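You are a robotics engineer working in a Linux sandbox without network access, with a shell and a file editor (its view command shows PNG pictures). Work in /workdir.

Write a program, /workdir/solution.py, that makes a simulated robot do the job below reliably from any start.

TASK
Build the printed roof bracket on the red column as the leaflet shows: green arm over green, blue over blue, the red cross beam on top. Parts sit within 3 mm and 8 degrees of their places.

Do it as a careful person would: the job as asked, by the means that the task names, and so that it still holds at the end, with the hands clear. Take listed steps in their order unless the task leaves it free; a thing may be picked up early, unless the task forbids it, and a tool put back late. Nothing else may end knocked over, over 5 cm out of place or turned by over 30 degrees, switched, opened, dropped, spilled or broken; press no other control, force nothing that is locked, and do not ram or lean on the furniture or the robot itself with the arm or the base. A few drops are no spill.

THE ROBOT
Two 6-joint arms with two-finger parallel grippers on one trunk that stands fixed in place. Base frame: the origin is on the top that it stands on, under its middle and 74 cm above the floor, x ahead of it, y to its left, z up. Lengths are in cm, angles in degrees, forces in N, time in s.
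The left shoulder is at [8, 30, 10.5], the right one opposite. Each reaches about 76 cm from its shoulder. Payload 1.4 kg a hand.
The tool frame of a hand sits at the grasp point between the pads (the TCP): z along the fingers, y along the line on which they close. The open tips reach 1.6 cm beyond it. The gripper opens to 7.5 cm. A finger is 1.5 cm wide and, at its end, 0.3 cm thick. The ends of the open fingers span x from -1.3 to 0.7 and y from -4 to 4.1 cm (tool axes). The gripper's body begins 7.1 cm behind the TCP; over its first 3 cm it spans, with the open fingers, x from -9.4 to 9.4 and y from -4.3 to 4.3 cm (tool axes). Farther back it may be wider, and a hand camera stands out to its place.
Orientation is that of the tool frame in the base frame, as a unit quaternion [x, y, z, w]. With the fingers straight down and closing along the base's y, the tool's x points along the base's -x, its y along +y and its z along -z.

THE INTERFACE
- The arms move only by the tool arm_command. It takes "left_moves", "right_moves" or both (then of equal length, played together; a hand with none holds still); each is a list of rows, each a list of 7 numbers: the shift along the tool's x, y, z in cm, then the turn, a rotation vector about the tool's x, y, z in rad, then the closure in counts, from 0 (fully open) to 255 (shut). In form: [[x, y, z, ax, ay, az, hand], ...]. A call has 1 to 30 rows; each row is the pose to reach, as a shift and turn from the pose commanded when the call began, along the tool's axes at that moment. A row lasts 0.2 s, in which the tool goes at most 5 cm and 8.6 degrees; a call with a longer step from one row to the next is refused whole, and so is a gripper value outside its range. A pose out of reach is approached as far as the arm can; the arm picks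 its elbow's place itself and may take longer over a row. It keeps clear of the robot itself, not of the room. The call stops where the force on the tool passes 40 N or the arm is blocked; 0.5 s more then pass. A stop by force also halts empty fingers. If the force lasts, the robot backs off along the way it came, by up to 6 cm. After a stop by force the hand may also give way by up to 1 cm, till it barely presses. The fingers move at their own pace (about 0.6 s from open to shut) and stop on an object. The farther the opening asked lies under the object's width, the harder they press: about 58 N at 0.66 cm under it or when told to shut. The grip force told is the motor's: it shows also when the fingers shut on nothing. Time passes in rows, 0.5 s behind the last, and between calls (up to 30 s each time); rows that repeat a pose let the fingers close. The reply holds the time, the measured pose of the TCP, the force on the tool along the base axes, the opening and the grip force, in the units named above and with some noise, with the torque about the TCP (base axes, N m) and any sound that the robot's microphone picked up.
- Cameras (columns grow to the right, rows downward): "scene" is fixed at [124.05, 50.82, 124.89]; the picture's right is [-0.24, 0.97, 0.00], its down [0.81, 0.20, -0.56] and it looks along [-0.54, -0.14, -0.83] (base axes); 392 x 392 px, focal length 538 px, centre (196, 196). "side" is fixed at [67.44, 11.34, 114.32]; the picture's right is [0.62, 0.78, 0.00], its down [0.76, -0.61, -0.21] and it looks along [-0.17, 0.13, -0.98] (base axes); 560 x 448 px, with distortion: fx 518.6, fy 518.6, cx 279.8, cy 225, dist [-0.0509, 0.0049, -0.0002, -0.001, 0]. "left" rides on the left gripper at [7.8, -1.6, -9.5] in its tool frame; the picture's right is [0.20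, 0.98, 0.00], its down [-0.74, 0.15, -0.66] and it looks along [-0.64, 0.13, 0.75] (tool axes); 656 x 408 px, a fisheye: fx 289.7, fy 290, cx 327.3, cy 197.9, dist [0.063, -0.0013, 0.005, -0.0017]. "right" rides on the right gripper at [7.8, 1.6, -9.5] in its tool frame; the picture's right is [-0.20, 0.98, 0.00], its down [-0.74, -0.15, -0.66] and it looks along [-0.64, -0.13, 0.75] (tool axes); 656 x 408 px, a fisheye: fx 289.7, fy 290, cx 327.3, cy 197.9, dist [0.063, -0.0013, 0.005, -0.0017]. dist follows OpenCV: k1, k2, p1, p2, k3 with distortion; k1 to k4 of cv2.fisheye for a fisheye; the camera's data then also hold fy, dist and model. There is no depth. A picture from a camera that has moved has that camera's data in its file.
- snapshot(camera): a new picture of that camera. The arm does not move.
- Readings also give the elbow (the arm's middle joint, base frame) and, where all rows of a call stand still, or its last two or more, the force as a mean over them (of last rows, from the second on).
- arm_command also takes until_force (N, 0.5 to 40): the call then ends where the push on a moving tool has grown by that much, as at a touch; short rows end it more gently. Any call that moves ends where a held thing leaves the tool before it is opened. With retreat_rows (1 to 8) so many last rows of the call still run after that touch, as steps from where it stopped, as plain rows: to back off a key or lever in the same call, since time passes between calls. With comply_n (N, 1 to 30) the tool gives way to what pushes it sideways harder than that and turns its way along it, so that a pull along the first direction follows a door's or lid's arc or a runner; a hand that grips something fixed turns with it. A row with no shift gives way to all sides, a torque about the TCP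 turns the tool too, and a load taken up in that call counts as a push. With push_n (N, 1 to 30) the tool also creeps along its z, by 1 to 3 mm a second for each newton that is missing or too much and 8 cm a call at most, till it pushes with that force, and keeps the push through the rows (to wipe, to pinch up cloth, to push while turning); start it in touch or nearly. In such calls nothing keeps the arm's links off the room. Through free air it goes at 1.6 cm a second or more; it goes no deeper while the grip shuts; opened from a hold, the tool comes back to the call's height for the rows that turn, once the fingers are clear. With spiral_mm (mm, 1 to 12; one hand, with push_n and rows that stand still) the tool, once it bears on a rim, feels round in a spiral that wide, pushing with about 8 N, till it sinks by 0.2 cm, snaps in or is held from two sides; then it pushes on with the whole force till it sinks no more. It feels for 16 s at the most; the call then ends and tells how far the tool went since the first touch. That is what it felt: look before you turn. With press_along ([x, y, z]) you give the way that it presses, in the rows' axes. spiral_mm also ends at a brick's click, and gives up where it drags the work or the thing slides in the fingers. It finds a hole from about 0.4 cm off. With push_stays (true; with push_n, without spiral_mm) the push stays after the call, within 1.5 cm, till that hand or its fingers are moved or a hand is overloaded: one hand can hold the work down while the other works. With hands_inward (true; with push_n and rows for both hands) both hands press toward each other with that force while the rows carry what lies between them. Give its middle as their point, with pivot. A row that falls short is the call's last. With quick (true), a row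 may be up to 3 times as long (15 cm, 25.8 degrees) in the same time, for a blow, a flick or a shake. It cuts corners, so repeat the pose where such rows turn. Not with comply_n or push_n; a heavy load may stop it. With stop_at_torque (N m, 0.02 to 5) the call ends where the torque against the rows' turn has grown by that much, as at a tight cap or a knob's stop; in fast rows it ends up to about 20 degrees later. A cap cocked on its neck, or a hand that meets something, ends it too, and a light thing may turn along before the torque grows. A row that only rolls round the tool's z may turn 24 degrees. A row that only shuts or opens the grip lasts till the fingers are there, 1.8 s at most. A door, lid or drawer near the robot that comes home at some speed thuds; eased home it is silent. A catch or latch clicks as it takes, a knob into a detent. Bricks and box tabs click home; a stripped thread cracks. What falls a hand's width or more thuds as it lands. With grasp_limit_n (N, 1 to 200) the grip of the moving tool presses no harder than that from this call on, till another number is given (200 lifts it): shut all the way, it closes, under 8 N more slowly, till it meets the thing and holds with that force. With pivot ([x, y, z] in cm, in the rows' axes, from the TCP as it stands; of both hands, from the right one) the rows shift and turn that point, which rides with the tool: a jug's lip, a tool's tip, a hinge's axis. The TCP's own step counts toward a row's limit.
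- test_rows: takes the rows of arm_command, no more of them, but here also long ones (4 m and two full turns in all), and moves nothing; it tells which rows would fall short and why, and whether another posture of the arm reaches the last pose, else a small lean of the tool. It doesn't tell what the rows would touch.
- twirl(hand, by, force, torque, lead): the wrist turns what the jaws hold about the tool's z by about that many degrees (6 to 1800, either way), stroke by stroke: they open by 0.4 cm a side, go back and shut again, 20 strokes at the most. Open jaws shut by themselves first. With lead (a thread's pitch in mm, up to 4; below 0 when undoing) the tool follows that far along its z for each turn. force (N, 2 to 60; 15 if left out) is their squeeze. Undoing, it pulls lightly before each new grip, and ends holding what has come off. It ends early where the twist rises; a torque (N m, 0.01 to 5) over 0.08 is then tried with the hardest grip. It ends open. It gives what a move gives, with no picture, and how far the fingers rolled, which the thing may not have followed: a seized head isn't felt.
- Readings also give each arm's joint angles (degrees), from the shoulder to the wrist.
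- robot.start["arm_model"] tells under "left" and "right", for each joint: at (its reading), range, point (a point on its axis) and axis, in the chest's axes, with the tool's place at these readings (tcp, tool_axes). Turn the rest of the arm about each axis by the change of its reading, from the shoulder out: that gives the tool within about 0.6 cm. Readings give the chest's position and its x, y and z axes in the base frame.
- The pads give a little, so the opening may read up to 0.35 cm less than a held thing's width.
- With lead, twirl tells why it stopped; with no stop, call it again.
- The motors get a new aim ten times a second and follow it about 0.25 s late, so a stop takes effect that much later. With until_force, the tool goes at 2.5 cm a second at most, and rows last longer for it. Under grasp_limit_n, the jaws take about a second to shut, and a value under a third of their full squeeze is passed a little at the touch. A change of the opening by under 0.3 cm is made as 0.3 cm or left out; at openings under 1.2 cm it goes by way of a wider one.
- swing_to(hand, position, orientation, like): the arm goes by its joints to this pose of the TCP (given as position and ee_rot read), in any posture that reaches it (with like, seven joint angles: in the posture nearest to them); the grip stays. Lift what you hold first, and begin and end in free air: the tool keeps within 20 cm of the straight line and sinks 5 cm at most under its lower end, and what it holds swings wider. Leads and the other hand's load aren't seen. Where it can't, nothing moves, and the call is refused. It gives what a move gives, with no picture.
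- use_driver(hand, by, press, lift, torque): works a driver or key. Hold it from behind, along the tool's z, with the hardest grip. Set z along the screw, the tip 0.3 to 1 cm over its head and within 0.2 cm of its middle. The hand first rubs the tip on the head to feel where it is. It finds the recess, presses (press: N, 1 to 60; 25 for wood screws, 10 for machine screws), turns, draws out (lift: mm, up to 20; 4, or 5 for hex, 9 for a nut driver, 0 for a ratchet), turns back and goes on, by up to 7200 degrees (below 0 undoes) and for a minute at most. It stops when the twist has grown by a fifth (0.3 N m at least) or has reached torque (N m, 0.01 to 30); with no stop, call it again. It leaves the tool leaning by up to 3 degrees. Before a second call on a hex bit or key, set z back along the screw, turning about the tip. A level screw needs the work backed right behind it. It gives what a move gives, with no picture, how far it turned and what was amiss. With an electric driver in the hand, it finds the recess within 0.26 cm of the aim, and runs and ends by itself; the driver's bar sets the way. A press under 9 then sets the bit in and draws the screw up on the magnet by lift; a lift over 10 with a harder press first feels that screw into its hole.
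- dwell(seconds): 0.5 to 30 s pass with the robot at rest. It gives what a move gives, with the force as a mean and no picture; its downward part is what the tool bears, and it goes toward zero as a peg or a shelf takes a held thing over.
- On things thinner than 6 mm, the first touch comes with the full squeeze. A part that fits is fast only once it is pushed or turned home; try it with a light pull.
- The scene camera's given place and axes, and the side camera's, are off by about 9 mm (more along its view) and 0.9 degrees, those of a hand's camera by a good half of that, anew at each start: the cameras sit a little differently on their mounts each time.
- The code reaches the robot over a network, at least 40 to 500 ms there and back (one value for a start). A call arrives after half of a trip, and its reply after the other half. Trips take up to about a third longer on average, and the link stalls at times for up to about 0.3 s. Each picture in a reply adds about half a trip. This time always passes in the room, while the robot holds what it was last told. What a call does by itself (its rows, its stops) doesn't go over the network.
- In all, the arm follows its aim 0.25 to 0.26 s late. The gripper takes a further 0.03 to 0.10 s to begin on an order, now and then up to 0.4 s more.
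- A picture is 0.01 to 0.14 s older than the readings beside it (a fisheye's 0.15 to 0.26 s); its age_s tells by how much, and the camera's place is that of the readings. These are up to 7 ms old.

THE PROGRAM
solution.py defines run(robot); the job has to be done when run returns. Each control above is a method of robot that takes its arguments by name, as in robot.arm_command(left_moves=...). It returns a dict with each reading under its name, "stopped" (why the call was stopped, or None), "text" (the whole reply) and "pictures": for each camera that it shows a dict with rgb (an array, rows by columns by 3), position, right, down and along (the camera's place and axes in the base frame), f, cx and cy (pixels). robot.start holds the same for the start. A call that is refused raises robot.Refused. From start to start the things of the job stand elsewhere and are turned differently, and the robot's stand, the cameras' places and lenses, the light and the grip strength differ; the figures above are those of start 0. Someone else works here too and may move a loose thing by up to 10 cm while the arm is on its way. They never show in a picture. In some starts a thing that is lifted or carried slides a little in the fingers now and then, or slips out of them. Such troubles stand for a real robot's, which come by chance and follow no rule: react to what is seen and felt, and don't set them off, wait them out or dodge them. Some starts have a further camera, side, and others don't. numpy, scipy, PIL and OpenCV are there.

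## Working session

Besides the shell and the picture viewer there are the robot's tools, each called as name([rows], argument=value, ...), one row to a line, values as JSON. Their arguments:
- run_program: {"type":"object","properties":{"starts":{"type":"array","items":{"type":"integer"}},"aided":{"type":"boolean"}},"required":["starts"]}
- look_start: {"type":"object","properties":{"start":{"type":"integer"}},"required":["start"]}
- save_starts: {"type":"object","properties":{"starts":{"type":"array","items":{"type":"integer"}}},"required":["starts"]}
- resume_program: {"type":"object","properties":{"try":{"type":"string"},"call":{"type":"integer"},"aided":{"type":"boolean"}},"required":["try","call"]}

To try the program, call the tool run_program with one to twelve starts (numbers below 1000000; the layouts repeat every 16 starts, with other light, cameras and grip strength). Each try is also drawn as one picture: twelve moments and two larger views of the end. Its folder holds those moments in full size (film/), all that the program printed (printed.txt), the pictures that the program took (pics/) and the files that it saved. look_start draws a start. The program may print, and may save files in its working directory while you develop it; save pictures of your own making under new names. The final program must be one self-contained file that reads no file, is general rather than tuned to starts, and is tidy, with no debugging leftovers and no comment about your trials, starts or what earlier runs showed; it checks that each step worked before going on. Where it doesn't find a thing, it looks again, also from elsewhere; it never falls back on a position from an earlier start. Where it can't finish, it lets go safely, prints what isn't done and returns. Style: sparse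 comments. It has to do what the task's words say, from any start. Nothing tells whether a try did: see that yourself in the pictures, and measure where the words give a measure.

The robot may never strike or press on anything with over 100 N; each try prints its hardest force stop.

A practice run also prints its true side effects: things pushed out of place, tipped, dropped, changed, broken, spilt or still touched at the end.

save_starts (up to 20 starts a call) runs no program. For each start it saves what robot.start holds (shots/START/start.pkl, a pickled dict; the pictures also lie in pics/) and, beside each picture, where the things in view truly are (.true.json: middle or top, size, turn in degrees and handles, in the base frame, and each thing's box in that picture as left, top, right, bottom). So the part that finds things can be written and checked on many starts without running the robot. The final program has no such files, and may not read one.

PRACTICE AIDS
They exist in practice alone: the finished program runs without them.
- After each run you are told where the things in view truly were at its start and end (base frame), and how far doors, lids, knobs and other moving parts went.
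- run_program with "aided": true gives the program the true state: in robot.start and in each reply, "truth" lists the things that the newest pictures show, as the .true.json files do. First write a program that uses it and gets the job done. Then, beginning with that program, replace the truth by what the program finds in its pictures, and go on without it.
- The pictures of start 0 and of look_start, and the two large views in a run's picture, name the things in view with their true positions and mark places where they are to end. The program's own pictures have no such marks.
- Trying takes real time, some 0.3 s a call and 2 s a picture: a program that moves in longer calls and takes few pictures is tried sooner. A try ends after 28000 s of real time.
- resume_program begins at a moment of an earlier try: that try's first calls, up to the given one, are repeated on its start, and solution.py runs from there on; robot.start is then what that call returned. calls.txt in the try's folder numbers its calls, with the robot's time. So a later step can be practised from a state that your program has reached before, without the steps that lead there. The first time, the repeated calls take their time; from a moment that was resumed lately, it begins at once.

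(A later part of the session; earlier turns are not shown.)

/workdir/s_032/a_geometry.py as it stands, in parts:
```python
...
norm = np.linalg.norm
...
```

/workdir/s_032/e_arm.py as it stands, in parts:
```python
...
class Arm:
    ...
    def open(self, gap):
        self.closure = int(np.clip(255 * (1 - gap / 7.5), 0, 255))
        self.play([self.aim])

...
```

View /workdir/runs/031_start116/film.png

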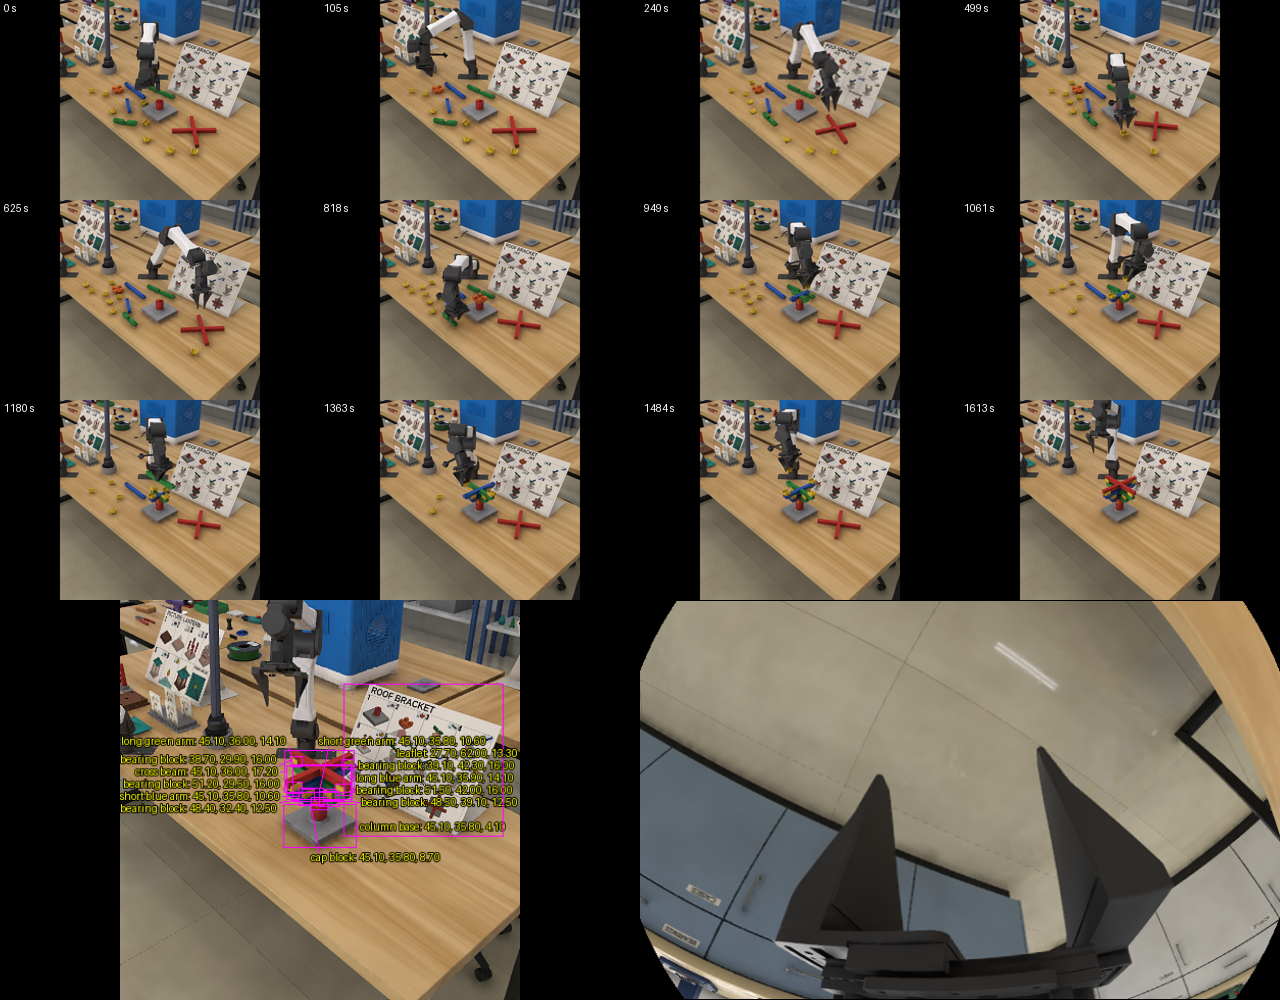

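View /workdir/runs/031_start119/film.png

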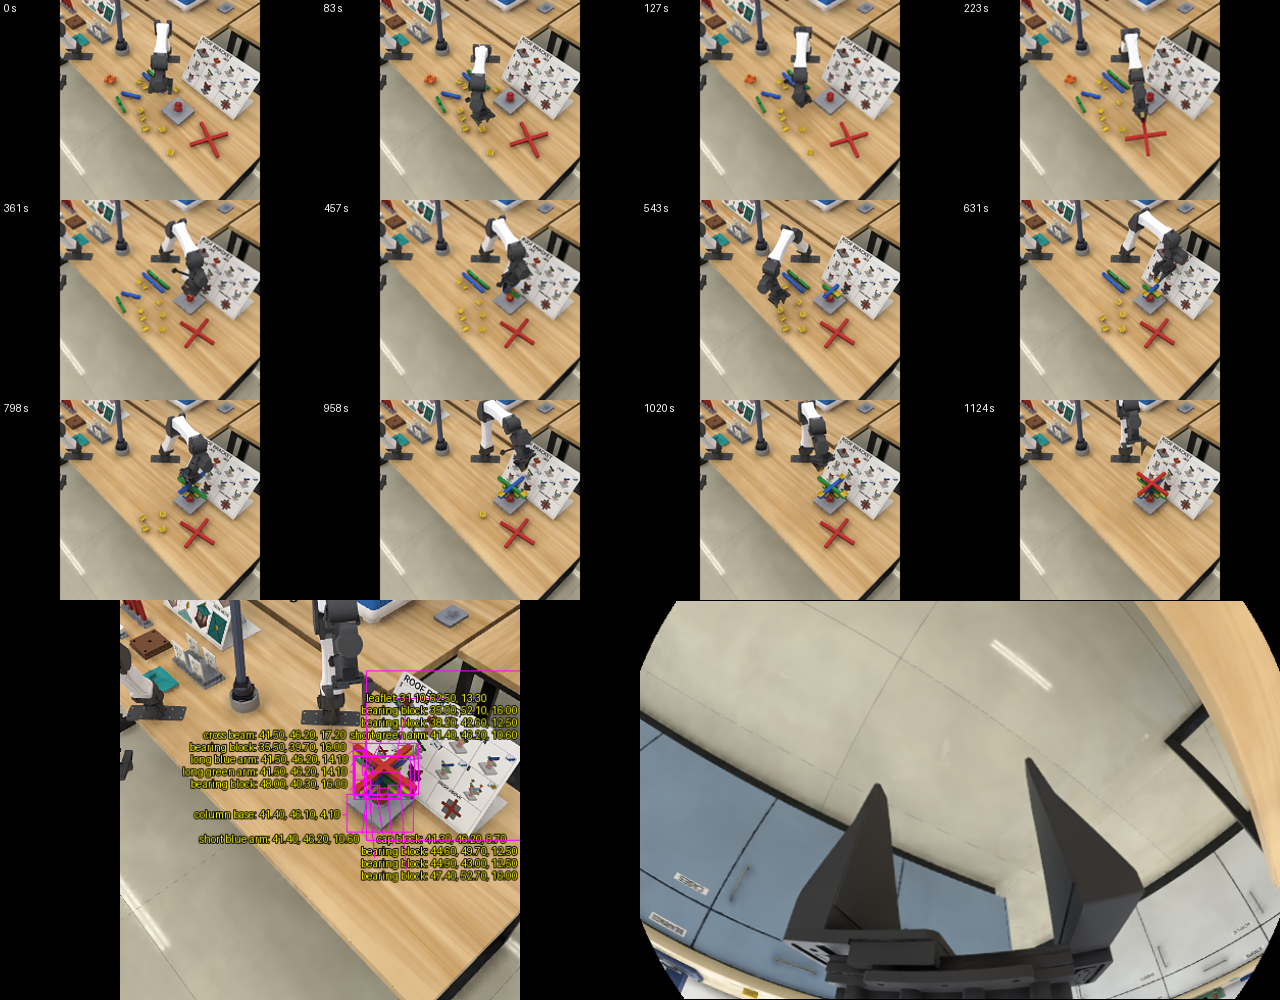

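```bash
cd /workdir && cat > w/ends.py <<'EOF'
import re,sys,numpy as np
def check(name,line):
    P=[(m[0].strip(),np.array(m[1].split(','),float),float(m[2])) for m in re.findall(r'([a-z ]+?) middle \[(.*?)\], turned (-?[\d.]+)',line)]
    b=[p for p in P if p[0]=='column base'][0]
    g=[p for p in P if p[0]=='short green arm'][0]
    k=round((g[2]-b[2])/90); a=b[2]+90*k
    R=np.array([[np.cos(np.radians(a)),np.sin(np.radians(a))],[-np.sin(np.radians(a)),np.cos(np.radians(a))]])
    w=lambda d,m:(d+m/2)%m-m/2
    want={'cap block':(8.7,0,90),'short green arm':(10.6,0,180),'short blue arm':(10.6,90,180),'long green arm':(14.1,0,180),'long blue arm':(14.1,90,180),'cross beam':(17.2,0,90)}
    slots=[(np.array([s*r*(1-j),s*r*j,z]),90*j) for r,z in((4.8,12.5),(8.8,16.0)) for j in(0,1) for s in(1,-1)]
    E=[];used=set()
    for n,p,t in P:
        q=np.r_[R@(p[:2]-b[1][:2]),p[2]]
        if n in want: z,y,m=want[n];E.append((np.linalg.norm(q-(0,0,z))*10,abs(w(t-a-y,m)),n))
        elif n=='bearing block':
            i=int(np.argmin([np.linalg.norm(q-s[0]) for s in slots]));used.add(i)
            E.append((np.linalg.norm(q-slots[i][0])*10,abs(w(t-a-slots[i][1],180)),'block%d'%i))
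    print(name,len(E),'parts',len(used),'slots; worst %.1f mm (%s), %.0f deg'%(max(E)[0],max(E)[2],max(e[1] for e in E)),'green vs base',90*k%180)
for l in open(sys.argv[1]):
    if l.strip(): n,r=l.split(':',1);check(n,r)
EOF
cat > w/ends031.txt <<'EOF'
112: column base middle [45.7, 35.3, 4.1], turned 47.0 degrees; cap block middle [45.7, 35.3, 8.7], turned 47.0 degrees; short green arm middle [45.7, 35.2, 10.6], turned -133.0 degrees; short blue arm middle [45.7, 35.3, 10.6], turned 137.0 degrees; bearing block middle [39.2, 41.2, 16.0], turned 137.0 degrees; bearing block middle [51.6, 41.6, 16.0], turned 47.0 degrees; bearing block middle [52.0, 29.2, 16.0], turned -43.0 degrees; bearing block middle [49.2, 32.0, 12.5], turned -43.0 degrees; long green arm middle [45.6, 35.2, 14.1], turned 47.0 degrees; long blue arm middle [45.6, 35.2, 14.1], turned -43.0 degrees; bearing block middle [39.6, 28.7, 16.0], turned -133.0 degrees; bearing block middle [42.2, 38.5, 12.5], turned 137.0 degrees; bearing block middle [42.4, 31.7, 12.5], turned -133.0 degrees; bearing block middle [48.9, 38.7, 12.5], turned 47.0 degrees; cross beam middle [45.7, 35.2, 17.2], turned 137.0 degrees
113: column base middle [44.8, 28.0, 4.1], turned 48.0 degrees; cap block middle [44.8, 28.0, 8.7], turned 138.0 degrees; short green arm middle [44.9, 28.0, 10.6], turned -132.0 degrees; short blue arm middle [44.9, 28.0, 10.6], turned -42.0 degrees; bearing block middle [50.7, 34.6, 16.0], turned -132.0 degrees; bearing block middle [51.4, 22.1, 16.0], turned 138.0 degrees; bearing block middle [39.0, 21.5, 16.0], turned -132.0 degrees; bearing block middle [48.1, 31.6, 12.5], turned -132.0 degrees; long green arm middle [44.9, 28.0, 14.1], turned 48.0 degrees; long blue arm middle [44.9, 28.0, 14.1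], turned -42.0 degrees; bearing block middle [41.7, 24.4, 12.5], turned 48.0 degrees; bearing block middle [38.4, 33.9, 16.0], turned -42.0 degrees; bearing block middle [41.3, 31.2, 12.5], turned 138.0 degrees; bearing block middle [48.4, 24.8, 12.5], turned -42.0 degrees; cross beam middle [44.8, 28.0, 17.2], turned 48.0 degrees
114: column base middle [45.7, 33.9, 4.1], turned 45.0 degrees; cap block middle [45.7, 33.9, 8.7], turned -46.0 degrees; short green arm middle [45.7, 33.9, 10.6], turned 45.0 degrees; short blue arm middle [45.8, 33.9, 10.6], turned -45.0 degrees; bearing block middle [52.0, 40.2, 16.0], turned 45.0 degrees; bearing block middle [42.3, 30.6, 12.5], turned 45.0 degrees; bearing block middle [52.0, 27.7, 16.0], turned -45.0 degrees; bearing block middle [42.4, 37.3, 12.5], turned 134.0 degrees; long green arm middle [45.8, 34.0, 14.1], turned -135.0 degrees; long blue arm middle [45.8, 33.9, 14.1], turned -45.0 degrees; bearing block middle [49.1, 30.5, 12.5], turned -45.0 degrees; bearing block middle [39.6, 27.8, 16.0], turned 45.0 degrees; bearing block middle [49.1, 37.3, 12.5], turned 45.0 degrees; bearing block middle [39.6, 40.2, 16.0], turned 135.0 degrees; cross beam middle [45.8, 33.9, 17.2], turned 135.0 degrees
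115: column base middle [32.6, -34.5, 4.1], turned -47.0 degrees; cap block middle [32.7, -34.5, 8.7], turned -47.0 degrees; short green arm middle [32.7, -34.5, 10.6], turned -137.0 degrees; short blue arm middle [32.7, -34.5, 10.6], turned -46.0 degrees; bearing block middle [38.8, -40.9, 16.0], turned 133.0 degrees; bearing block middle [36.0, -37.9, 12.5], turned 134.0 degrees; bearing block middle [26.7, -28.2, 16.0], turned -47.0 degrees; bearing block middle [26.3, -40.5, 16.0], turned -136.0 degrees; long green arm middle [32.8, -34.5, 14.1], turned 43.0 degrees; long blue arm middle [32.8, -34.6, 14.1], turned -46.0 degrees; bearing block middle [29.2, -37.8, 12.5], turned -137.0 degrees; bearing block middle [36.2, -31.2, 12.5], turned 43.0 degrees; bearing block middle [39.2, -28.4, 16.0], turned -137.0 degrees; bearing block middle [29.3, -31.0, 12.5], turned 134.0 degrees; cross beam middle [32.7, -34.5, 17.2], turned 43.0 degrees
116: column base middle [45.1, 35.8, 4.1], turned 43.0 degrees; cap block middle [45.1, 35.8, 8.7], turned -47.0 degrees; short green arm middle [45.1, 35.8, 10.6], turned -137.0 degrees; short blue arm middle [45.1, 35.8, 10.6], turned -47.0 degrees; bearing block middle [41.9, 39.3, 12.4], turned 133.0 degrees; bearing block middle [51.5, 42.0, 16.0], turned 43.0 degrees; bearing block middle [51.2, 29.5, 16.0], turned 133.0 degrees; bearing block middle [39.1, 42.3, 16.0], turned 133.0 degrees; long green arm middle [45.1, 36.0, 14.1], turned 43.0 degrees; long blue arm middle [45.1, 35.9, 14.1], turned -47.0 degrees; bearing block middle [48.5, 39.1, 12.5], turned 43.0 degrees; bearing block middle [48.4, 32.4, 12.5], turned -46.0 degrees; bearing block middle [38.7, 29.9, 16.0], turned -137.0 degrees; bearing block middle [41.6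, 32.6, 12.5], turned 43.0 degrees; cross beam middle [45.1, 36.0, 17.2], turned 133.0 degrees
117: column base middle [45.6, 34.1, 4.1], turned 46.0 degrees; cap block middle [45.6, 34.1, 8.7], turned -45.0 degrees; short green arm middle [45.6, 34.0, 10.6], turned -134.0 degrees; short blue arm middle [45.6, 34.0, 10.6], turned 136.0 degrees; bearing block middle [42.2, 37.4, 12.5], turned -44.0 degrees; bearing block middle [42.3, 30.6, 12.5], turned 46.0 degrees; bearing block middle [48.9, 37.4, 12.5], turned 46.0 degrees; bearing block middle [39.3, 40.0, 16.0], turned -44.0 degrees; long green arm middle [45.6, 33.9, 14.1], turned 46.0 degrees; long blue arm middle [45.6, 33.9, 14.1], turned -44.0 degrees; bearing block middle [51.9, 27.8, 16.0], turned -44.0 degrees; bearing block middle [39.5, 27.6, 16.0], turned 46.0 degrees; bearing block middle [49.0, 30.6, 12.5], turned -44.0 degrees; bearing block middle [51.7, 40.2, 16.0], turned 46.0 degrees; cross beam middle [45.6, 34.0, 17.2], turned 136.0 degrees
118: column base middle [44.9, 39.4, 4.1], turned 23.0 degrees; cap block middle [44.9, 39.3, 8.7], turned -66.0 degrees; short green arm middle [44.9, 39.3, 10.6], turned 24.0 degrees; short blue arm middle [44.9, 39.3, 10.6], turned -66.0 degrees; bearing block middle [49.2, 41.2, 12.5], turned 24.0 degrees; bearing block middle [36.9, 35.8, 16.0], turned 23.0 degrees; bearing block middle [41.4, 47.3, 16.0], turned -66.0 degrees; bearing block middle [53.0, 42.8, 16.0], turned 24.0 degrees; long green arm middle [44.9, 39.3, 14.1], turned -156.0 degrees; long blue arm middle [44.9, 39.3, 14.1], turned -67.0 degrees; bearing block middle [43.0, 43.7, 12.5], turned 114.0 degrees; bearing block middle [40.5, 37.4, 12.5], turned 24.0 degrees; bearing block middle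 [46.8, 34.9, 12.5], turned 114.0 degrees; bearing block middle [48.4, 31.2, 16.0], turned -66.0 degrees; cross beam middle [44.9, 39.2, 17.2], turned 24.0 degrees
119: column base middle [41.4, 46.1, 4.1], turned 48.0 degrees; cap block middle [41.3, 46.2, 8.7], turned -42.0 degrees; short green arm middle [41.4, 46.2, 10.6], turned 48.0 degrees; short blue arm middle [41.4, 46.2, 10.6], turned 137.0 degrees; bearing block middle [48.0, 40.3, 16.0], turned -42.0 degrees; bearing block middle [44.6, 49.7, 12.5], turned 48.0 degrees; bearing block middle [38.2, 42.6, 12.5], turned -132.0 degrees; bearing block middle [37.9, 49.4, 12.5], turned 137.0 degrees; long green arm middle [41.5, 46.2, 14.1], turned 48.0 degrees; long blue arm middle [41.5, 46.2, 14.1], turned -42.0 degrees; bearing block middle [35.0, 52.1, 16.0], turned -42.0 degrees; bearing block middle [44.9, 43.0, 12.5], turned -43.0 degrees; bearing block middle [47.4, 52.7, 16.0], turned -132.0 degrees; bearing block middle [35.5, 39.7, 16.0], turned 48.0 degrees; cross beam middle [41.5, 46.2, 17.2], turned 48.0 degrees
120: column base middle [45.3, 28.1, 4.1], turned 40.0 degrees; cap block middle [45.3, 28.1, 8.7], turned 130.0 degrees; short green arm middle [45.3, 28.1, 10.6], turned -140.0 degrees; short blue arm middle [45.3, 28.1, 10.6], turned -50.0 degrees; bearing block middle [48.9, 31.2, 12.5], turned -140.0 degrees; bearing block middle [52.0, 33.8, 16.0], turned 40.0 degrees; bearing block middle [50.9, 21.3, 16.0], turned 130.0 degrees; bearing block middle [41.6, 25.0, 12.5], turned 40.0 degrees; long green arm middle [45.3, 28.1, 14.1], turned -140.0 degrees; long blue arm middle [45.2, 28.1, 14.1], turned -50.0 degrees; bearing block middle [39.6, 34.8, 16.0], turned 130.0 degrees; bearing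 block middle [42.2, 31.7, 12.5], turned 130.0 degrees; bearing block middle [38.5, 22.4, 16.0], turned 40.0 degrees; bearing block middle [48.3, 24.4, 12.5], turned -50.0 degrees; cross beam middle [45.2, 28.1, 17.2], turned 130.0 degrees
121: column base middle [48.1, 30.7, 4.1], turned 40.0 degrees; cap block middle [48.1, 30.7, 8.7], turned -50.0 degrees; short green arm middle [48.1, 30.7, 10.6], turned -140.0 degrees; short blue arm middle [48.1, 30.7, 10.6], turned 130.0 degrees; bearing block middle [41.5, 25.1, 16.0], turned -140.0 degrees; bearing block middle [54.9, 36.4, 16.0], turned 40.0 degrees; bearing block middle [53.8, 23.9, 16.0], turned -50.0 degrees; bearing block middle [42.6, 37.4, 16.0], turned 130.0 degrees; long green arm middle [48.2, 30.7, 14.1], turned 40.0 degrees; long blue arm middle [48.2, 30.7, 14.1], turned 130.0 degrees; bearing block middle [51.2, 27.1, 12.5], turned -50.0 degrees; bearing block middle [51.8, 33.8, 12.5], turned -140.0 degrees; bearing block middle [44.4, 27.6, 12.5], turned -140.0 degrees; bearing block middle [45.0, 34.4, 12.5], turned 130.0 degrees; cross beam middle [48.1, 30.7, 17.2], turned -50.0 degrees
122: column base middle [47.6, -33.8, 4.1], turned -142.0 degrees; cap block middle [47.6, -33.8, 8.7], turned 39.0 degrees; short green arm middle [47.6, -33.8, 10.6], turned 38.0 degrees; short blue arm middle [47.6, -33.8, 10.6], turned -52.0 degrees; bearing block middle [50.6, -37.5, 12.5], turned 128.0 degrees; bearing block middle [44.7, -30.0, 12.5], turned -52.0 degrees; bearing block middle [43.8, -36.7, 12.5], turned -142.0 degrees; bearing block middle [51.3, -30.8, 12.5], turned 38.0 degrees; long green arm middle [47.7, -33.7, 14.1], turned 38.0 degrees; long blue arm middle [47.6, -33.7, 14.1], turned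 128.0 degrees; bearing block middle [40.8, -39.1, 16.0], turned 38.0 degrees; bearing block middle [42.2, -26.8, 16.0], turned -52.0 degrees; bearing block middle [54.6, -28.3, 16.0], turned -142.0 degrees; bearing block middle [53.0, -40.6, 16.0], turned -52.0 degrees; cross beam middle [47.7, -33.8, 17.2], turned 128.0 degrees
123: column base middle [35.7, -30.5, 4.1], turned -38.0 degrees; cap block middle [35.7, -30.5, 8.7], turned 53.0 degrees; short green arm middle [35.7, -30.5, 10.6], turned 53.0 degrees; short blue arm middle [35.6, -30.5, 10.6], turned 143.0 degrees; bearing block middle [42.6, -35.8, 16.0], turned 143.0 degrees; bearing block middle [28.6, -25.1, 16.0], turned 143.0 degrees; bearing block middle [39.4, -33.4, 12.5], turned -38.0 degrees; bearing block middle [32.7, -34.3, 12.5], turned -128.0 degrees; long green arm middle [35.6, -30.5, 14.1], turned 52.0 degrees; long blue arm middle [35.6, -30.5, 14.1], turned -38.0 degrees; bearing block middle [38.6, -26.7, 12.5], turned -127.0 degrees; bearing block middle [31.8, -27.6, 12.5], turned 142.0 degrees; bearing block middle [41.0, -23.5, 16.0], turned 53.0 degrees; bearing block middle [30.3, -37.5, 16.0], turned -128.0 degrees; cross beam middle [35.6, -30.5, 17.2], turned 52.0 degrees
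EOF
python w/ends.py w/ends031.txt; grep -il "thud" runs/031_*/calls.txt runs/031_*/printed.txt; head -5 runs/031_start116/calls.txt
```

```text
112 14 parts 8 slots; worst 1.9 mm (block4), 0 deg green vs base 0
113 14 parts 8 slots; worst 1.4 mm (block7), 0 deg green vs base 0
114 14 parts 8 slots; worst 1.7 mm (block5), 1 deg green vs base 0
115 14 parts 8 slots; worst 2.2 mm (long blue arm), 1 deg green vs base 90
116 14 parts 8 slots; worst 2.0 mm (block5), 1 deg green vs base 0
117 14 parts 8 slots; worst 2.3 mm (block5), 1 deg green vs base 0
118 14 parts 8 slots; worst 2.1 mm (block6), 1 deg green vs base 0
119 14 parts 8 slots; worst 1.8 mm (block6), 1 deg green vs base 0
120 14 parts 8 slots; worst 1.0 mm (long blue arm), 0 deg green vs base 0
121 14 parts 8 slots; worst 1.6 mm (block7), 0 deg green vs base 0
122 14 parts 8 slots; worst 1.8 mm (block5), 1 deg green vs base 0
123 14 parts 8 slots; worst 1.7 mm (block6), 1 deg green vs base 90
1 3.9 s arm_command
2 5.0 s swing_to
3 6.7 s arm_command
4 7.1 s snapshot
5 11.5 s arm_command
```

run_program(starts=[124,125,126,127,5008,5009,5010,5011,5012,5013,5021,5022])

```text
start 124: the program ran to its end; ended at 1181 s after 780 calls; force stops 0; side effects: none; picture: runs/032_start124/film.png
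truly, at the start (base frame, cm): column base middle [46.8, 33.9, 4.1], turned 40.0 degrees; cap block middle [24.8, 5.9, 1.5], turned 131.0 degrees; short green arm middle [30.5, -5.2, 1.6], turned 15.0 degrees; short blue arm middle [34.1, 15.8, 1.6], turned -134.0 degrees; bearing block middle [45.3, 9.7, 1.1], turned 162.0 degrees; bearing block middle [39.8, 6.6, 1.1], turned 60.0 degrees; bearing block middle [51.2, 12.0, 1.1], turned 166.0 degrees; bearing block middle [56.5, 17.4, 1.1], turned -17.0 degrees; long green arm middle [20.7, 25.5, 1.6], turned 66.0 degrees; long blue arm middle [30.9, 21.3, 1.6], turned 47.0 degrees; bearing block middle [43.9, 18.3, 1.1], turned 125.0 degrees; bearing block middle [62.7, 27.9, 1.1], turned -170.0 degrees; bearing block middle [50.4, 18.9, 1.1], turned 40.0 degrees; bearing block middle [72.4, 35.7, 1.1], turned -42.0 degrees; cross beam middle [59.4, 51.6, 1.0], turned 90.0 degrees; leaflet middle [24.8, 55.9, 13.3], turned 41.0 degrees
truly, at the end (base frame, cm): column base middle [46.8, 33.9, 4.1], turned 40.0 degrees; cap block middle [46.8, 33.9, 8.7], turned -50.0 degrees; short green arm middle [46.9, 33.9, 10.6], turned 40.0 degrees; short blue arm middle [46.9, 33.9, 10.6], turned 130.0 degrees; bearing block middle [52.4, 27.2, 16.0], turned -51.0 degrees; bearing block middle [50.5, 37.0, 12.5], turned -140.0 degrees; bearing block middle [41.2, 40.7, 16.0], turned 130.0 degrees; bearing block middle [43.8, 37.6, 12.4], turned 130.0 degrees; long green arm middle [46.9, 34.0, 14.1], turned 40.0 degrees; long blue arm middle [46.9, 34.0, 14.1], turned -50.0 degrees; bearing block middle [50.0, 30.3, 12.5], turned 130.0 degrees; bearing block middle [40.1, 28.4, 16.0], turned -141.0 degrees; bearing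 block middle [53.6, 39.6, 16.0], turned 39.0 degrees; bearing block middle [43.2, 30.9, 12.5], turned 40.0 degrees; cross beam middle [46.9, 33.9, 17.2], turned 130.0 degrees; leaflet middle [24.8, 55.9, 13.3], turned 41.0 degrees
the block does not show where it was
the long blue arm does not go in
the long blue arm does not go in
the bracket stands

start 125: the program ran to its end; ended at 971 s after 629 calls; force stops 0; side effects: none; picture: runs/032_start125/film.png
truly, at the start (base frame, cm): column base middle [40.9, -43.1, 4.1], turned -49.0 degrees; cap block middle [27.2, -47.9, 1.5], turned 80.0 degrees; short green arm middle [15.5, -11.4, 1.6], turned 20.0 degrees; short blue arm middle [24.7, -33.5, 1.6], turned -46.0 degrees; bearing block middle [17.0, -26.7, 1.1], turned 131.0 degrees; bearing block middle [18.3, -37.5, 1.1], turned -89.0 degrees; bearing block middle [43.7, -11.7, 1.1], turned 27.0 degrees; bearing block middle [44.9, -26.9, 1.1], turned -140.0 degrees; long green arm middle [23.9, -26.9, 1.6], turned -45.0 degrees; long blue arm middle [30.8, -24.0, 1.6], turned -38.0 degrees; bearing block middle [50.4, -66.7, 1.1], turned -15.0 degrees; bearing block middle [56.0, -73.0, 1.1], turned 158.0 degrees; bearing block middle [45.3, -58.0, 1.1], turned 150.0 degrees; bearing block middle [37.6, -60.0, 1.1], turned 14.0 degrees; cross beam middle [62.7, -51.6, 1.0], turned 47.0 degrees
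truly, at the end (base frame, cm): column base middle [40.9, -43.1, 4.1], turned -49.0 degrees; cap block middle [40.9, -43.1, 8.7], turned 130.0 degrees; short green arm middle [41.0, -43.1, 10.6], turned 41.0 degrees; short blue arm middle [41.0, -43.1, 10.6], turned -49.0 degrees; bearing block middle [37.8, -39.5, 12.5], turned 131.0 degrees; bearing block middle [37.4, -46.2, 12.5], turned -139.0 degrees; bearing block middle [44.1, -46.7, 12.5], turned -49.0 degrees; bearing block middle [34.4, -48.9, 16.0], turned -139.0 degrees; long green arm middle [41.0, -43.1, 14.1], turned 41.0 degrees; long blue arm middle [41.0, -43.1, 14.1], turned -49.0 degrees; bearing block middle [46.8, -49.8, 16.0], turned -48.0 degrees; bearing block middle [47.6, -37.2, 16.0], turned -139.0 degrees; bearing block middle [35.3, -36.5, 16.0], turned 131.0 degrees; bearing block middle [44.6, -39.9, 12.5], turned 41.0 degrees; cross beam middle [41.0, -43.1, 17.2], turned -49.0 degrees; leaflet middle [72.0, -27.0, 13.3], turned -49.0 degrees
the bracket stands

start 126: the program ran to its end; ended at 1256 s after 760 calls; force stops 0; side effects: none; picture: runs/032_start126/film.png
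truly, at the start (base frame, cm): column base middle [45.6, 26.9, 4.1], turned 48.0 degrees; cap block middle [15.6, -4.4, 1.5], turned 103.0 degrees; short green arm middle [30.7, 13.3, 1.6], turned -152.0 degrees; short blue arm middle [46.5, 7.8, 1.6], turned 141.0 degrees; bearing block middle [34.8, 3.3, 1.1], turned -132.0 degrees; bearing block middle [19.4, 3.8, 1.1], turned -112.0 degrees; bearing block middle [37.3, -3.3, 1.1], turned 152.0 degrees; bearing block middle [56.5, 8.1, 1.1], turned -75.0 degrees; long green arm middle [23.1, 23.5, 1.6], turned 50.0 degrees; long blue arm middle [25.6, 19.5, 1.6], turned 45.0 degrees; bearing block middle [67.9, 25.0, 1.1], turned 163.0 degrees; bearing block middle [65.4, 18.9, 1.1], turned -26.0 degrees; bearing block middle [52.0, 15.4, 1.1], turned 73.0 degrees; bearing block middle [79.5, 36.6, 1.1], turned -41.0 degrees; cross beam middle [60.3, 44.6, 1.0], turned 91.0 degrees; leaflet middle [31.1, 53.5, 13.3], turned 46.0 degrees
truly, at the end (base frame, cm): column base middle [45.6, 26.9, 4.1], turned 48.0 degrees; cap block middle [45.6, 26.9, 8.7], turned -132.0 degrees; short green arm middle [45.6, 26.9, 10.6], turned -132.0 degrees; short blue arm middle [45.6, 26.9, 10.6], turned 138.0 degrees; bearing block middle [48.8, 30.4, 12.5], turned -133.0 degrees; bearing block middle [49.1, 23.6, 12.5], turned -43.0 degrees; bearing block middle [52.0, 20.9, 16.0], turned -43.0 degrees; bearing block middle [39.1, 32.8, 16.0], turned -43.0 degrees; long green arm middle [45.6, 26.8, 14.1], turned 47.0 degrees; long blue arm middle [45.5, 26.9, 14.1], turned -43.0 degrees; bearing block middle [42.1, 30.1, 12.5], turned 137.0 degrees; bearing block middle [42.3, 23.4, 12.5], turned 47.0 degrees; bearing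 block middle [51.5, 33.3, 16.0], turned -133.0 degrees; bearing block middle [39.6, 20.4, 16.0], turned 47.0 degrees; cross beam middle [45.6, 26.8, 17.2], turned -43.0 degrees; leaflet middle [31.1, 53.5, 13.3], turned 46.0 degrees
no room for the fingers at the block
stopped in row 7 (left hand): the held thing left the tool; the commanded pose is now the measured one
the long blue arm slipped out of the fingers
the bracket stands

start 127: the program ran to its end; ended at 1136 s after 707 calls; force stops 0; side effects: none; picture: runs/032_start127/film.png
truly, at the start (base frame, cm): column base middle [49.2, 29.6, 4.1], turned 38.0 degrees; cap block middle [24.5, 13.6, 1.5], turned -30.0 degrees; short green arm middle [34.1, -8.9, 1.6], turned -105.0 degrees; short blue arm middle [19.9, 3.1, 1.6], turned 172.0 degrees; bearing block middle [45.3, 2.9, 1.1], turned 39.0 degrees; bearing block middle [42.1, 8.7, 1.1], turned -38.0 degrees; bearing block middle [50.0, 7.7, 1.1], turned 151.0 degrees; bearing block middle [46.6, 13.6, 1.1], turned -173.0 degrees; long green arm middle [22.4, 27.5, 1.6], turned -125.0 degrees; long blue arm middle [37.3, 12.1, 1.6], turned -130.0 degrees; bearing block middle [42.7, 45.3, 1.1], turned -132.0 degrees; bearing block middle [67.3, 25.9, 1.1], turned -50.0 degrees; bearing block middle [64.3, 21.2, 1.1], turned -103.0 degrees; bearing block middle [71.3, 29.7, 1.1], turned -103.0 degrees; cross beam middle [67.4, 53.4, 1.0], turned -79.0 degrees; leaflet middle [28.2, 54.1, 13.3], turned 44.0 degrees
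truly, at the end (base frame, cm): column base middle [47.4, 34.5, 4.1], turned 35.0 degrees; cap block middle [47.4, 34.5, 8.7], turned 125.0 degrees; short green arm middle [47.4, 34.5, 10.6], turned 35.0 degrees; short blue arm middle [47.4, 34.5, 10.6], turned 125.0 degrees; bearing block middle [50.1, 30.5, 12.5], turned -55.0 degrees; bearing block middle [43.5, 31.7, 12.5], turned 35.0 degrees; bearing block middle [42.4, 41.6, 16.0], turned 125.0 degrees; bearing block middle [52.4, 27.1, 16.0], turned -55.0 degrees; long green arm middle [47.4, 34.4, 14.1], turned -145.0 degrees; long blue arm middle [47.4, 34.4, 14.1], turned 125.0 degrees; bearing block middle [44.6, 38.4, 12.5], turned -55.0 degrees; bearing block middle [51.4, 37.2, 12.5], turned -145.0 degrees; bearing block middle [40.2, 29.4, 16.0], turned -145.0 degrees; bearing block middle [54.7, 39.4, 16.0], turned -146.0 degrees; cross beam middle [47.3, 34.4, 17.2], turned -55.0 degrees; leaflet middle [28.2, 54.1, 13.3], turned 44.0 degrees
no room for the fingers at the block
the bracket stands

start 5008: the program ran to its end; ended at 1486 s after 751 calls; force stops 0; side effects: none; picture: runs/032_start5008/film.png
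truly, at the start (base frame, cm): column base middle [45.7, 35.3, 4.1], turned 47.0 degrees; cap block middle [27.4, -5.2, 1.5], turned -67.0 degrees; short green arm middle [42.2, 10.0, 1.6], turned 160.0 degrees; short blue arm middle [55.7, 22.5, 1.6], turned 134.0 degrees; bearing block middle [22.0, 7.1, 1.1], turned -74.0 degrees; bearing block middle [34.0, 7.7, 1.1], turned -26.0 degrees; bearing block middle [47.1, 21.4, 1.1], turned -22.0 degrees; bearing block middle [30.7, 33.3, 1.1], turned -31.0 degrees; long green arm middle [19.4, 22.6, 1.6], turned 25.0 degrees; long blue arm middle [32.1, 19.0, 1.6], turned 59.0 degrees; bearing block middle [57.2, 27.9, 1.1], turned -170.0 degrees; bearing block middle [33.8, 44.2, 1.1], turned 157.0 degrees; bearing block middle [74.4, 36.8, 1.1], turned 119.0 degrees; bearing block middle [71.3, 32.4, 1.1], turned 58.0 degrees; cross beam middle [61.1, 51.3, 1.0], turned 85.0 degrees; leaflet middle [27.0, 60.3, 13.3], turned 46.0 degrees
truly, at the end (base frame, cm): column base middle [45.7, 35.3, 4.1], turned 47.0 degrees; cap block middle [45.7, 35.3, 8.7], turned -43.0 degrees; short green arm middle [45.7, 35.2, 10.6], turned -133.0 degrees; short blue arm middle [45.7, 35.2, 10.6], turned 137.0 degrees; bearing block middle [52.0, 29.1, 16.0], turned -43.0 degrees; bearing block middle [49.1, 31.9, 12.4], turned -43.0 degrees; bearing block middle [49.0, 38.7, 12.5], turned 47.0 degrees; long green arm middle [45.7, 35.2, 14.1], turned 47.0 degrees; long blue arm middle [45.7, 35.2, 14.1], turned -43.0 degrees; bearing block middle [39.7, 28.8, 16.0], turned -133.0 degrees; bearing block middle [51.8, 41.6, 16.0], turned -134.0 degrees; bearing block middle [39.3, 41.2, 16.0], turned -43.0 degrees; bearing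 block middle [42.4, 31.7, 12.5], turned 47.0 degrees; cross beam middle [45.7, 35.1, 17.2], turned 137.0 degrees; leaflet middle [27.0, 60.3, 13.3], turned 46.0 degrees
the short blue arm does not show where it was
the fingers did not get round the cross beam
the bracket stands

start 5009: the program ran to its end; ended at 1071 s after 674 calls; force stops 0; side effects: none; picture: runs/032_start5009/film.png
truly, at the start (base frame, cm): column base middle [44.8, 28.0, 4.1], turned 48.0 degrees; cap block middle [21.2, -3.0, 1.5], turned 172.0 degrees; short green arm middle [36.7, 10.6, 1.6], turned -144.0 degrees; short blue arm middle [44.3, 5.4, 1.6], turned 24.0 degrees; bearing block middle [31.5, 0.6, 1.1], turned -105.0 degrees; bearing block middle [58.6, 10.9, 1.1], turned 137.0 degrees; bearing block middle [50.8, 2.0, 1.1], turned -176.0 degrees; bearing block middle [37.6, 41.2, 1.1], turned -94.0 degrees; long green arm middle [26.9, 14.7, 1.6], turned -132.0 degrees; long blue arm middle [25.9, 27.7, 1.6], turned 46.0 degrees; bearing block middle [57.5, 19.7, 1.1], turned 138.0 degrees; bearing block middle [63.6, 21.2, 1.1], turned -38.0 degrees; bearing block middle [50.3, 13.2, 1.1], turned 141.0 degrees; bearing block middle [75.0, 29.9, 1.1], turned -57.0 degrees; cross beam middle [61.5, 46.6, 1.0], turned 95.0 degrees; leaflet middle [27.1, 54.7, 13.3], turned 41.0 degrees
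truly, at the end (base frame, cm): column base middle [44.8, 28.0, 4.1], turned 48.0 degrees; cap block middle [44.8, 28.0, 8.7], turned -132.0 degrees; short green arm middle [44.9, 28.0, 10.6], turned 48.0 degrees; short blue arm middle [44.9, 28.0, 10.6], turned -42.0 degrees; bearing block middle [41.7, 24.4, 12.5], turned 48.0 degrees; bearing block middle [50.8, 34.4, 16.0], turned -132.0 degrees; bearing block middle [38.4, 33.8, 16.0], turned 138.0 degrees; bearing block middle [48.2, 31.6, 12.5], turned -132.0 degrees; long green arm middle [44.9, 27.9, 14.1], turned 48.0 degrees; long blue arm middle [44.9, 27.9, 14.1], turned -42.0 degrees; bearing block middle [48.5, 24.7, 12.4], turned 138.0 degrees; bearing block middle [41.3, 31.2, 12.5], turned -43.0 degrees; bearing block middle [51.4, 22.0, 16.0], turned 138.0 degrees; bearing block middle [39.1, 21.4, 16.0], turned -132.0 degrees; cross beam middle [44.9, 27.8, 17.2], turned 48.0 degrees; leaflet middle [27.1, 54.7, 13.3], turned 41.0 degrees
the short green arm cannot be put there as it is held
the bracket stands

start 5010: the program ran to its end; ended at 124 s after 56 calls; force stops 0; side effects: dg beam is still touched; picture: runs/032_start5010/film.png
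truly, at the start (base frame, cm): column base middle [45.7, 33.9, 4.1], turned 45.0 degrees; cap block middle [17.4, 6.4, 1.5], turned 159.0 degrees; short green arm middle [35.1, 19.3, 1.6], turned 27.0 degrees; short blue arm middle [44.9, 12.8, 1.6], turned 22.0 degrees; bearing block middle [29.0, 6.8, 1.1], turned -37.0 degrees; bearing block middle [52.8, 22.3, 1.1], turned 56.0 degrees; bearing block middle [34.2, 3.3, 1.1], turned -78.0 degrees; bearing block middle [20.7, -2.8, 1.1], turned -121.0 degrees; long green arm middle [25.7, 29.1, 1.6], turned -128.0 degrees; long blue arm middle [29.7, 22.6, 1.6], turned 45.0 degrees; bearing block middle [65.2, 27.3, 1.1], turned -15.0 degrees; bearing block middle [80.3, 44.2, 1.1], turned -65.0 degrees; bearing block middle [73.2, 38.7, 1.1], turned 30.0 degrees; bearing block middle [74.6, 56.1, 1.1], turned 130.0 degrees; cross beam middle [59.9, 52.3, 1.0], turned 93.0 degrees; leaflet middle [28.1, 61.1, 13.3], turned 51.0 degrees
truly, at the end (base frame, cm): column base middle [45.7, 33.9, 4.1], turned 45.0 degrees; cap block middle [17.4, 6.4, 1.5], turned 159.0 degrees; short green arm middle [35.1, 19.3, 1.6], turned 27.0 degrees; short blue arm middle [44.9, 12.8, 1.6], turned 22.0 degrees; bearing block middle [29.0, 6.8, 1.1], turned -37.0 degrees; bearing block middle [52.8, 22.3, 1.1], turned 56.0 degrees; bearing block middle [34.2, 3.3, 1.1], turned -78.0 degrees; bearing block middle [20.7, -2.8, 1.1], turned -121.0 degrees; long green arm middle [25.7, 29.1, 1.6], turned -128.0 degrees; long blue arm middle [29.7, 22.6, 1.6], turned 45.0 degrees; bearing block middle [57.5, 21.8, 1.1], turned -53.0 degrees; bearing block middle [80.3, 44.2, 1.1], turned -65.0 degrees; bearing block middle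 [73.2, 38.7, 1.1], turned 30.0 degrees; bearing block middle [74.6, 56.1, 1.1], turned 130.0 degrees; cross beam middle [52.1, 11.4, 7.8], turned 45.0 degrees
no place to set the cross beam down
no place to set the cross beam down
no place to set the cross beam down
no place to set the cross beam down
no place to set the cross beam down
no place to set the cross beam down
no place to set the cross beam down
no place to set the cross beam down
no place to set the cross beam down
no place to set the cross beam down
no place to set the cross beam down
no place to set the cross beam down
no place to set the cross beam down
no place to set the cross beam down
no place to set the cross beam down
no place to set the cross beam down
no place to set the cross beam down
no place to set the cross beam down
no place to set the cross beam down
no place to set the cross beam down
no place to set the cross beam down
no place to set the cross beam down
no place to set the cross beam down
no place to set the cross beam down
no place to set the cross beam down
giving up: too many setbacks
the hand could not be taken clear
not built in: cap, short green arm, short blue arm, block, block, block, block, long green arm, long blue arm, block, block, block, block, cross beam

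start 5011: the program ran to its end; ended at 1016 s after 602 calls; force stops 0; side effects: none; picture: runs/032_start5011/film.png
truly, at the start (base frame, cm): column base middle [32.6, -34.5, 4.1], turned -47.0 degrees; cap block middle [-0.1, -12.4, 1.5], turned 157.0 degrees; short green arm middle [23.7, -0.2, 1.6], turned -146.0 degrees; short blue arm middle [18.1, -19.3, 1.6], turned -47.0 degrees; bearing block middle [24.1, -9.7, 1.1], turned -109.0 degrees; bearing block middle [18.6, -29.7, 1.1], turned -48.0 degrees; bearing block middle [21.1, -40.2, 1.1], turned 172.0 degrees; bearing block middle [24.9, -52.0, 1.1], turned -94.0 degrees; long green arm middle [36.1, -18.8, 1.6], turned -40.0 degrees; long blue arm middle [22.5, -17.3, 1.6], turned -44.0 degrees; bearing block middle [15.5, -35.1, 1.1], turned -132.0 degrees; bearing block middle [56.2, -70.0, 1.1], turned -151.0 degrees; bearing block middle [38.9, -60.8, 1.1], turned 108.0 degrees; bearing block middle [31.7, -55.2, 1.1], turned 79.0 degrees; cross beam middle [52.6, -47.3, 1.0], turned 9.0 degrees; leaflet middle [56.5, -10.9, 13.3], turned -43.0 degrees
truly, at the end (base frame, cm): column base middle [32.6, -34.5, 4.1], turned -47.0 degrees; cap block middle [32.7, -34.5, 8.7], turned -46.0 degrees; short green arm middle [32.7, -34.4, 10.6], turned -136.0 degrees; short blue arm middle [32.6, -34.4, 10.6], turned 134.0 degrees; bearing block middle [29.3, -31.0, 12.5], turned 134.0 degrees; bearing block middle [36.0, -37.9, 12.5], turned 134.0 degrees; bearing block middle [36.1, -31.1, 12.5], turned 44.0 degrees; bearing block middle [26.4, -40.5, 16.0], turned -136.0 degrees; long green arm middle [32.7, -34.4, 14.1], turned 44.0 degrees; long blue arm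 middle [32.7, -34.5, 14.1], turned -46.0 degrees; bearing block middle [38.8, -40.8, 16.0], turned -46.0 degrees; bearing block middle [26.6, -28.1, 16.0], turned -46.0 degrees; bearing block middle [39.0, -28.3, 16.0], turned -136.0 degrees; bearing block middle [29.2, -37.7, 12.5], turned -137.0 degrees; cross beam middle [32.7, -34.4, 17.2], turned 44.0 degrees; leaflet middle [56.5, -10.9, 13.3], turned -43.0 degrees
the fingers did not get round the block
the bracket stands

start 5012: the program ran to its end; ended at 1319 s after 847 calls; force stops 0; side effects: none; picture: runs/032_start5012/film.png
truly, at the start (base frame, cm): column base middle [45.1, 35.8, 4.1], turned 43.0 degrees; cap block middle [25.7, 10.1, 1.5], turned 120.0 degrees; short green arm middle [56.0, 19.0, 1.6], turned -100.0 degrees; short blue arm middle [41.7, 18.6, 1.6], turned 15.0 degrees; bearing block middle [30.3, 3.8, 1.1], turned -95.0 degrees; bearing block middle [27.3, -5.3, 1.1], turned 106.0 degrees; bearing block middle [38.3, 27.2, 1.1], turned -38.0 degrees; bearing block middle [47.1, 10.9, 1.1], turned -141.0 degrees; long green arm middle [26.3, 35.8, 1.6], turned 53.0 degrees; long blue arm middle [25.7, 20.3, 1.6], turned 40.0 degrees; bearing block middle [75.3, 41.8, 1.1], turned -130.0 degrees; bearing block middle [56.1, 29.7, 1.1], turned -28.0 degrees; bearing block middle [68.3, 30.8, 1.1], turned -147.0 degrees; bearing block middle [75.3, 52.5, 1.1], turned 164.0 degrees; cross beam middle [60.7, 53.3, 1.0], turned 94.0 degrees; leaflet middle [27.7, 62.0, 13.3], turned 50.0 degrees
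truly, at the end (base frame, cm): column base middle [45.1, 35.8, 4.1], turned 43.0 degrees; cap block middle [45.1, 35.8, 8.7], turned -46.0 degrees; short green arm middle [45.2, 35.8, 10.6], turned -137.0 degrees; short blue arm middle [45.1, 35.8, 10.6], turned -47.0 degrees; bearing block middle [41.8, 39.3, 12.5], turned 133.0 degrees; bearing block middle [48.7, 39.1, 12.5], turned -137.0 degrees; bearing block middle [51.6, 41.7, 16.0], turned -137.0 degrees; bearing block middle [39.2, 42.2, 16.0], turned 133.0 degrees; long green arm middle [45.1, 35.8, 14.1], turned 43.0 degrees; long blue arm middle [45.1, 35.8, 14.1], turned -47.0 degrees; bearing block middle [41.7, 32.6, 12.5], turned -137.0 degrees; bearing block middle [51.1, 29.3, 16.0], turned 133.0 degrees; bearing block middle [38.7, 29.8, 16.0], turned -137.0 degrees; bearing block middle [48.4, 32.3, 12.5], turned 133.0 degrees; cross beam middle [45.1, 35.8, 17.2], turned -137.0 degrees; leaflet middle [27.7, 62.0, 13.3], turned 50.0 degrees
the block does not show where it was
no room for the fingers at the short green arm
the block does not go in
the bracket stands

start 5013: the program ran to its end; ended at 1236 s after 801 calls; force stops 0; side effects: none; picture: runs/032_start5013/film.png
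truly, at the start (base frame, cm): column base middle [45.6, 34.1, 4.1], turned 46.0 degrees; cap block middle [26.8, 6.7, 1.5], turned 153.0 degrees; short green arm middle [21.0, 29.0, 1.6], turned -145.0 degrees; short blue arm middle [19.9, -2.7, 1.6], turned 20.0 degrees; bearing block middle [46.0, 14.6, 1.1], turned 81.0 degrees; bearing block middle [34.7, 38.4, 1.1], turned 43.0 degrees; bearing block middle [41.1, 20.2, 1.1], turned 59.0 degrees; bearing block middle [53.0, 22.3, 1.1], turned -65.0 degrees; long green arm middle [25.5, 26.0, 1.6], turned 48.0 degrees; long blue arm middle [27.4, 21.0, 1.6], turned 43.0 degrees; bearing block middle [43.1, 9.2, 1.1], turned 163.0 degrees; bearing block middle [80.6, 43.2, 1.1], turned 7.0 degrees; bearing block middle [76.0, 36.1, 1.1], turned -161.0 degrees; bearing block middle [72.4, 29.8, 1.1], turned 81.0 degrees; cross beam middle [59.4, 51.6, 1.0], turned 90.0 degrees; leaflet middle [27.5, 56.7, 13.3], turned 45.0 degrees
truly, at the end (base frame, cm): column base middle [45.6, 34.1, 4.1], turned 46.0 degrees; cap block middle [45.6, 34.1, 8.7], turned -132.0 degrees; short green arm middle [45.6, 34.0, 10.6], turned -133.0 degrees; short blue arm middle [45.7, 34.0, 10.6], turned 137.0 degrees; bearing block middle [42.2, 37.3, 12.5], turned -43.0 degrees; bearing block middle [52.0, 28.0, 16.0], turned -44.0 degrees; bearing block middle [48.9, 37.6, 12.5], turned 46.0 degrees; bearing block middle [42.4, 30.5, 12.5], turned 47.0 degrees; long green arm middle [45.7, 34.1, 14.1], turned 47.0 degrees; long blue arm middle [45.7, 34.1, 14.1], turned -43.0 degrees; bearing block middle [51.7, 40.4, 16.0], turned -134.0 degrees; bearing block middle [39.6, 27.7, 16.0], turned 47.0 degrees; bearing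 block middle [39.2, 40.1, 16.0], turned 136.0 degrees; bearing block middle [49.2, 30.8, 12.5], turned -43.0 degrees; cross beam middle [45.7, 34.0, 17.2], turned 137.0 degrees; leaflet middle [27.5, 56.7, 13.3], turned 45.0 degrees
the bracket stands

start 5021: the program ran to its end; ended at 1098 s after 703 calls; force stops 0; side effects: none; picture: runs/032_start5021/film.png
truly, at the start (base frame, cm): column base middle [40.9, -43.1, 4.1], turned -49.0 degrees; cap block middle [27.2, -47.9, 1.5], turned 80.0 degrees; short green arm middle [15.5, -11.4, 1.6], turned 20.0 degrees; short blue arm middle [24.7, -33.5, 1.6], turned -46.0 degrees; bearing block middle [17.0, -26.7, 1.1], turned 131.0 degrees; bearing block middle [18.3, -37.5, 1.1], turned -89.0 degrees; bearing block middle [43.7, -11.7, 1.1], turned 27.0 degrees; bearing block middle [44.9, -26.9, 1.1], turned -140.0 degrees; long green arm middle [23.9, -26.9, 1.6], turned -45.0 degrees; long blue arm middle [30.8, -24.0, 1.6], turned -38.0 degrees; bearing block middle [50.4, -66.7, 1.1], turned -15.0 degrees; bearing block middle [56.0, -73.0, 1.1], turned 158.0 degrees; bearing block middle [45.3, -58.0, 1.1], turned 150.0 degrees; bearing block middle [37.6, -60.0, 1.1], turned 14.0 degrees; cross beam middle [62.7, -51.6, 1.0], turned 47.0 degrees
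truly, at the end (base frame, cm): column base middle [40.9, -43.1, 4.1], turned -49.0 degrees; cap block middle [40.9, -43.2, 8.7], turned 131.0 degrees; short green arm middle [41.0, -43.2, 10.6], turned 41.0 degrees; short blue arm middle [40.9, -43.2, 10.6], turned -49.0 degrees; bearing block middle [44.6, -40.0, 12.5], turned -139.0 degrees; bearing block middle [37.3, -46.3, 12.5], turned 41.0 degrees; bearing block middle [37.8, -39.6, 12.5], turned -48.0 degrees; bearing block middle [44.1, -46.8, 12.5], turned 132.0 degrees; long green arm middle [40.9, -43.2, 14.1], turned 41.0 degrees; long blue arm middle [40.9, -43.2, 14.1], turned -49.0 degrees; bearing block middle [35.1, -36.6, 16.0], turned -49.0 degrees; bearing block middle [34.3, -49.0, 16.0], turned 41.0 degrees; bearing block middle [46.7, -49.8, 16.0], turned 131.0 degrees; bearing block middle [47.6, -37.4, 16.0], turned 41.0 degrees; cross beam middle [40.9, -43.2, 17.2], turned -49.0 degrees; leaflet middle [72.0, -27.0, 13.3], turned -49.0 degrees
the block does not go in
the block does not go in
the bracket stands

start 5022: the program ran to its end; ended at 1079 s after 668 calls; force stops 0; side effects: none; picture: runs/032_start5022/film.png
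truly, at the start (base frame, cm): column base middle [45.6, 26.9, 4.1], turned 48.0 degrees; cap block middle [15.6, -4.4, 1.5], turned 103.0 degrees; short green arm middle [30.7, 13.3, 1.6], turned -152.0 degrees; short blue arm middle [46.5, 7.8, 1.6], turned 141.0 degrees; bearing block middle [34.8, 3.3, 1.1], turned -132.0 degrees; bearing block middle [19.4, 3.8, 1.1], turned -112.0 degrees; bearing block middle [37.3, -3.3, 1.1], turned 152.0 degrees; bearing block middle [56.5, 8.1, 1.1], turned -75.0 degrees; long green arm middle [23.1, 23.5, 1.6], turned 50.0 degrees; long blue arm middle [25.6, 19.5, 1.6], turned 45.0 degrees; bearing block middle [67.9, 25.0, 1.1], turned 163.0 degrees; bearing block middle [65.4, 18.9, 1.1], turned -26.0 degrees; bearing block middle [52.0, 15.4, 1.1], turned 73.0 degrees; bearing block middle [79.5, 36.6, 1.1], turned -41.0 degrees; cross beam middle [60.3, 44.6, 1.0], turned 91.0 degrees; leaflet middle [31.1, 53.5, 13.3], turned 46.0 degrees
truly, at the end (base frame, cm): column base middle [45.6, 26.9, 4.1], turned 48.0 degrees; cap block middle [45.5, 26.9, 8.7], turned -132.0 degrees; short green arm middle [45.5, 26.8, 10.6], turned -132.0 degrees; short blue arm middle [45.5, 26.8, 10.6], turned 138.0 degrees; bearing block middle [49.0, 23.6, 12.5], turned -42.0 degrees; bearing block middle [42.3, 23.3, 12.5], turned -132.0 degrees; bearing block middle [38.9, 32.7, 16.0], turned 138.0 degrees; bearing block middle [51.4, 33.2, 16.0], turned -132.0 degrees; long green arm middle [45.4, 26.7, 14.1], turned 48.0 degrees; long blue arm middle [45.5, 26.8, 14.1], turned -42.0 degrees; bearing block middle [51.9, 20.9, 16.0], turned -42.0 degrees; bearing block middle [41.9, 30.0, 12.5], turned -42.0 degrees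; bearing block middle [48.7, 30.4, 12.5], turned 48.0 degrees; bearing block middle [39.6, 20.2, 16.0], turned -132.0 degrees; cross beam middle [45.5, 26.7, 17.2], turned 138.0 degrees; leaflet middle [31.1, 53.5, 13.3], turned 46.0 degrees
the block does not show where it was
the bracket stands
```

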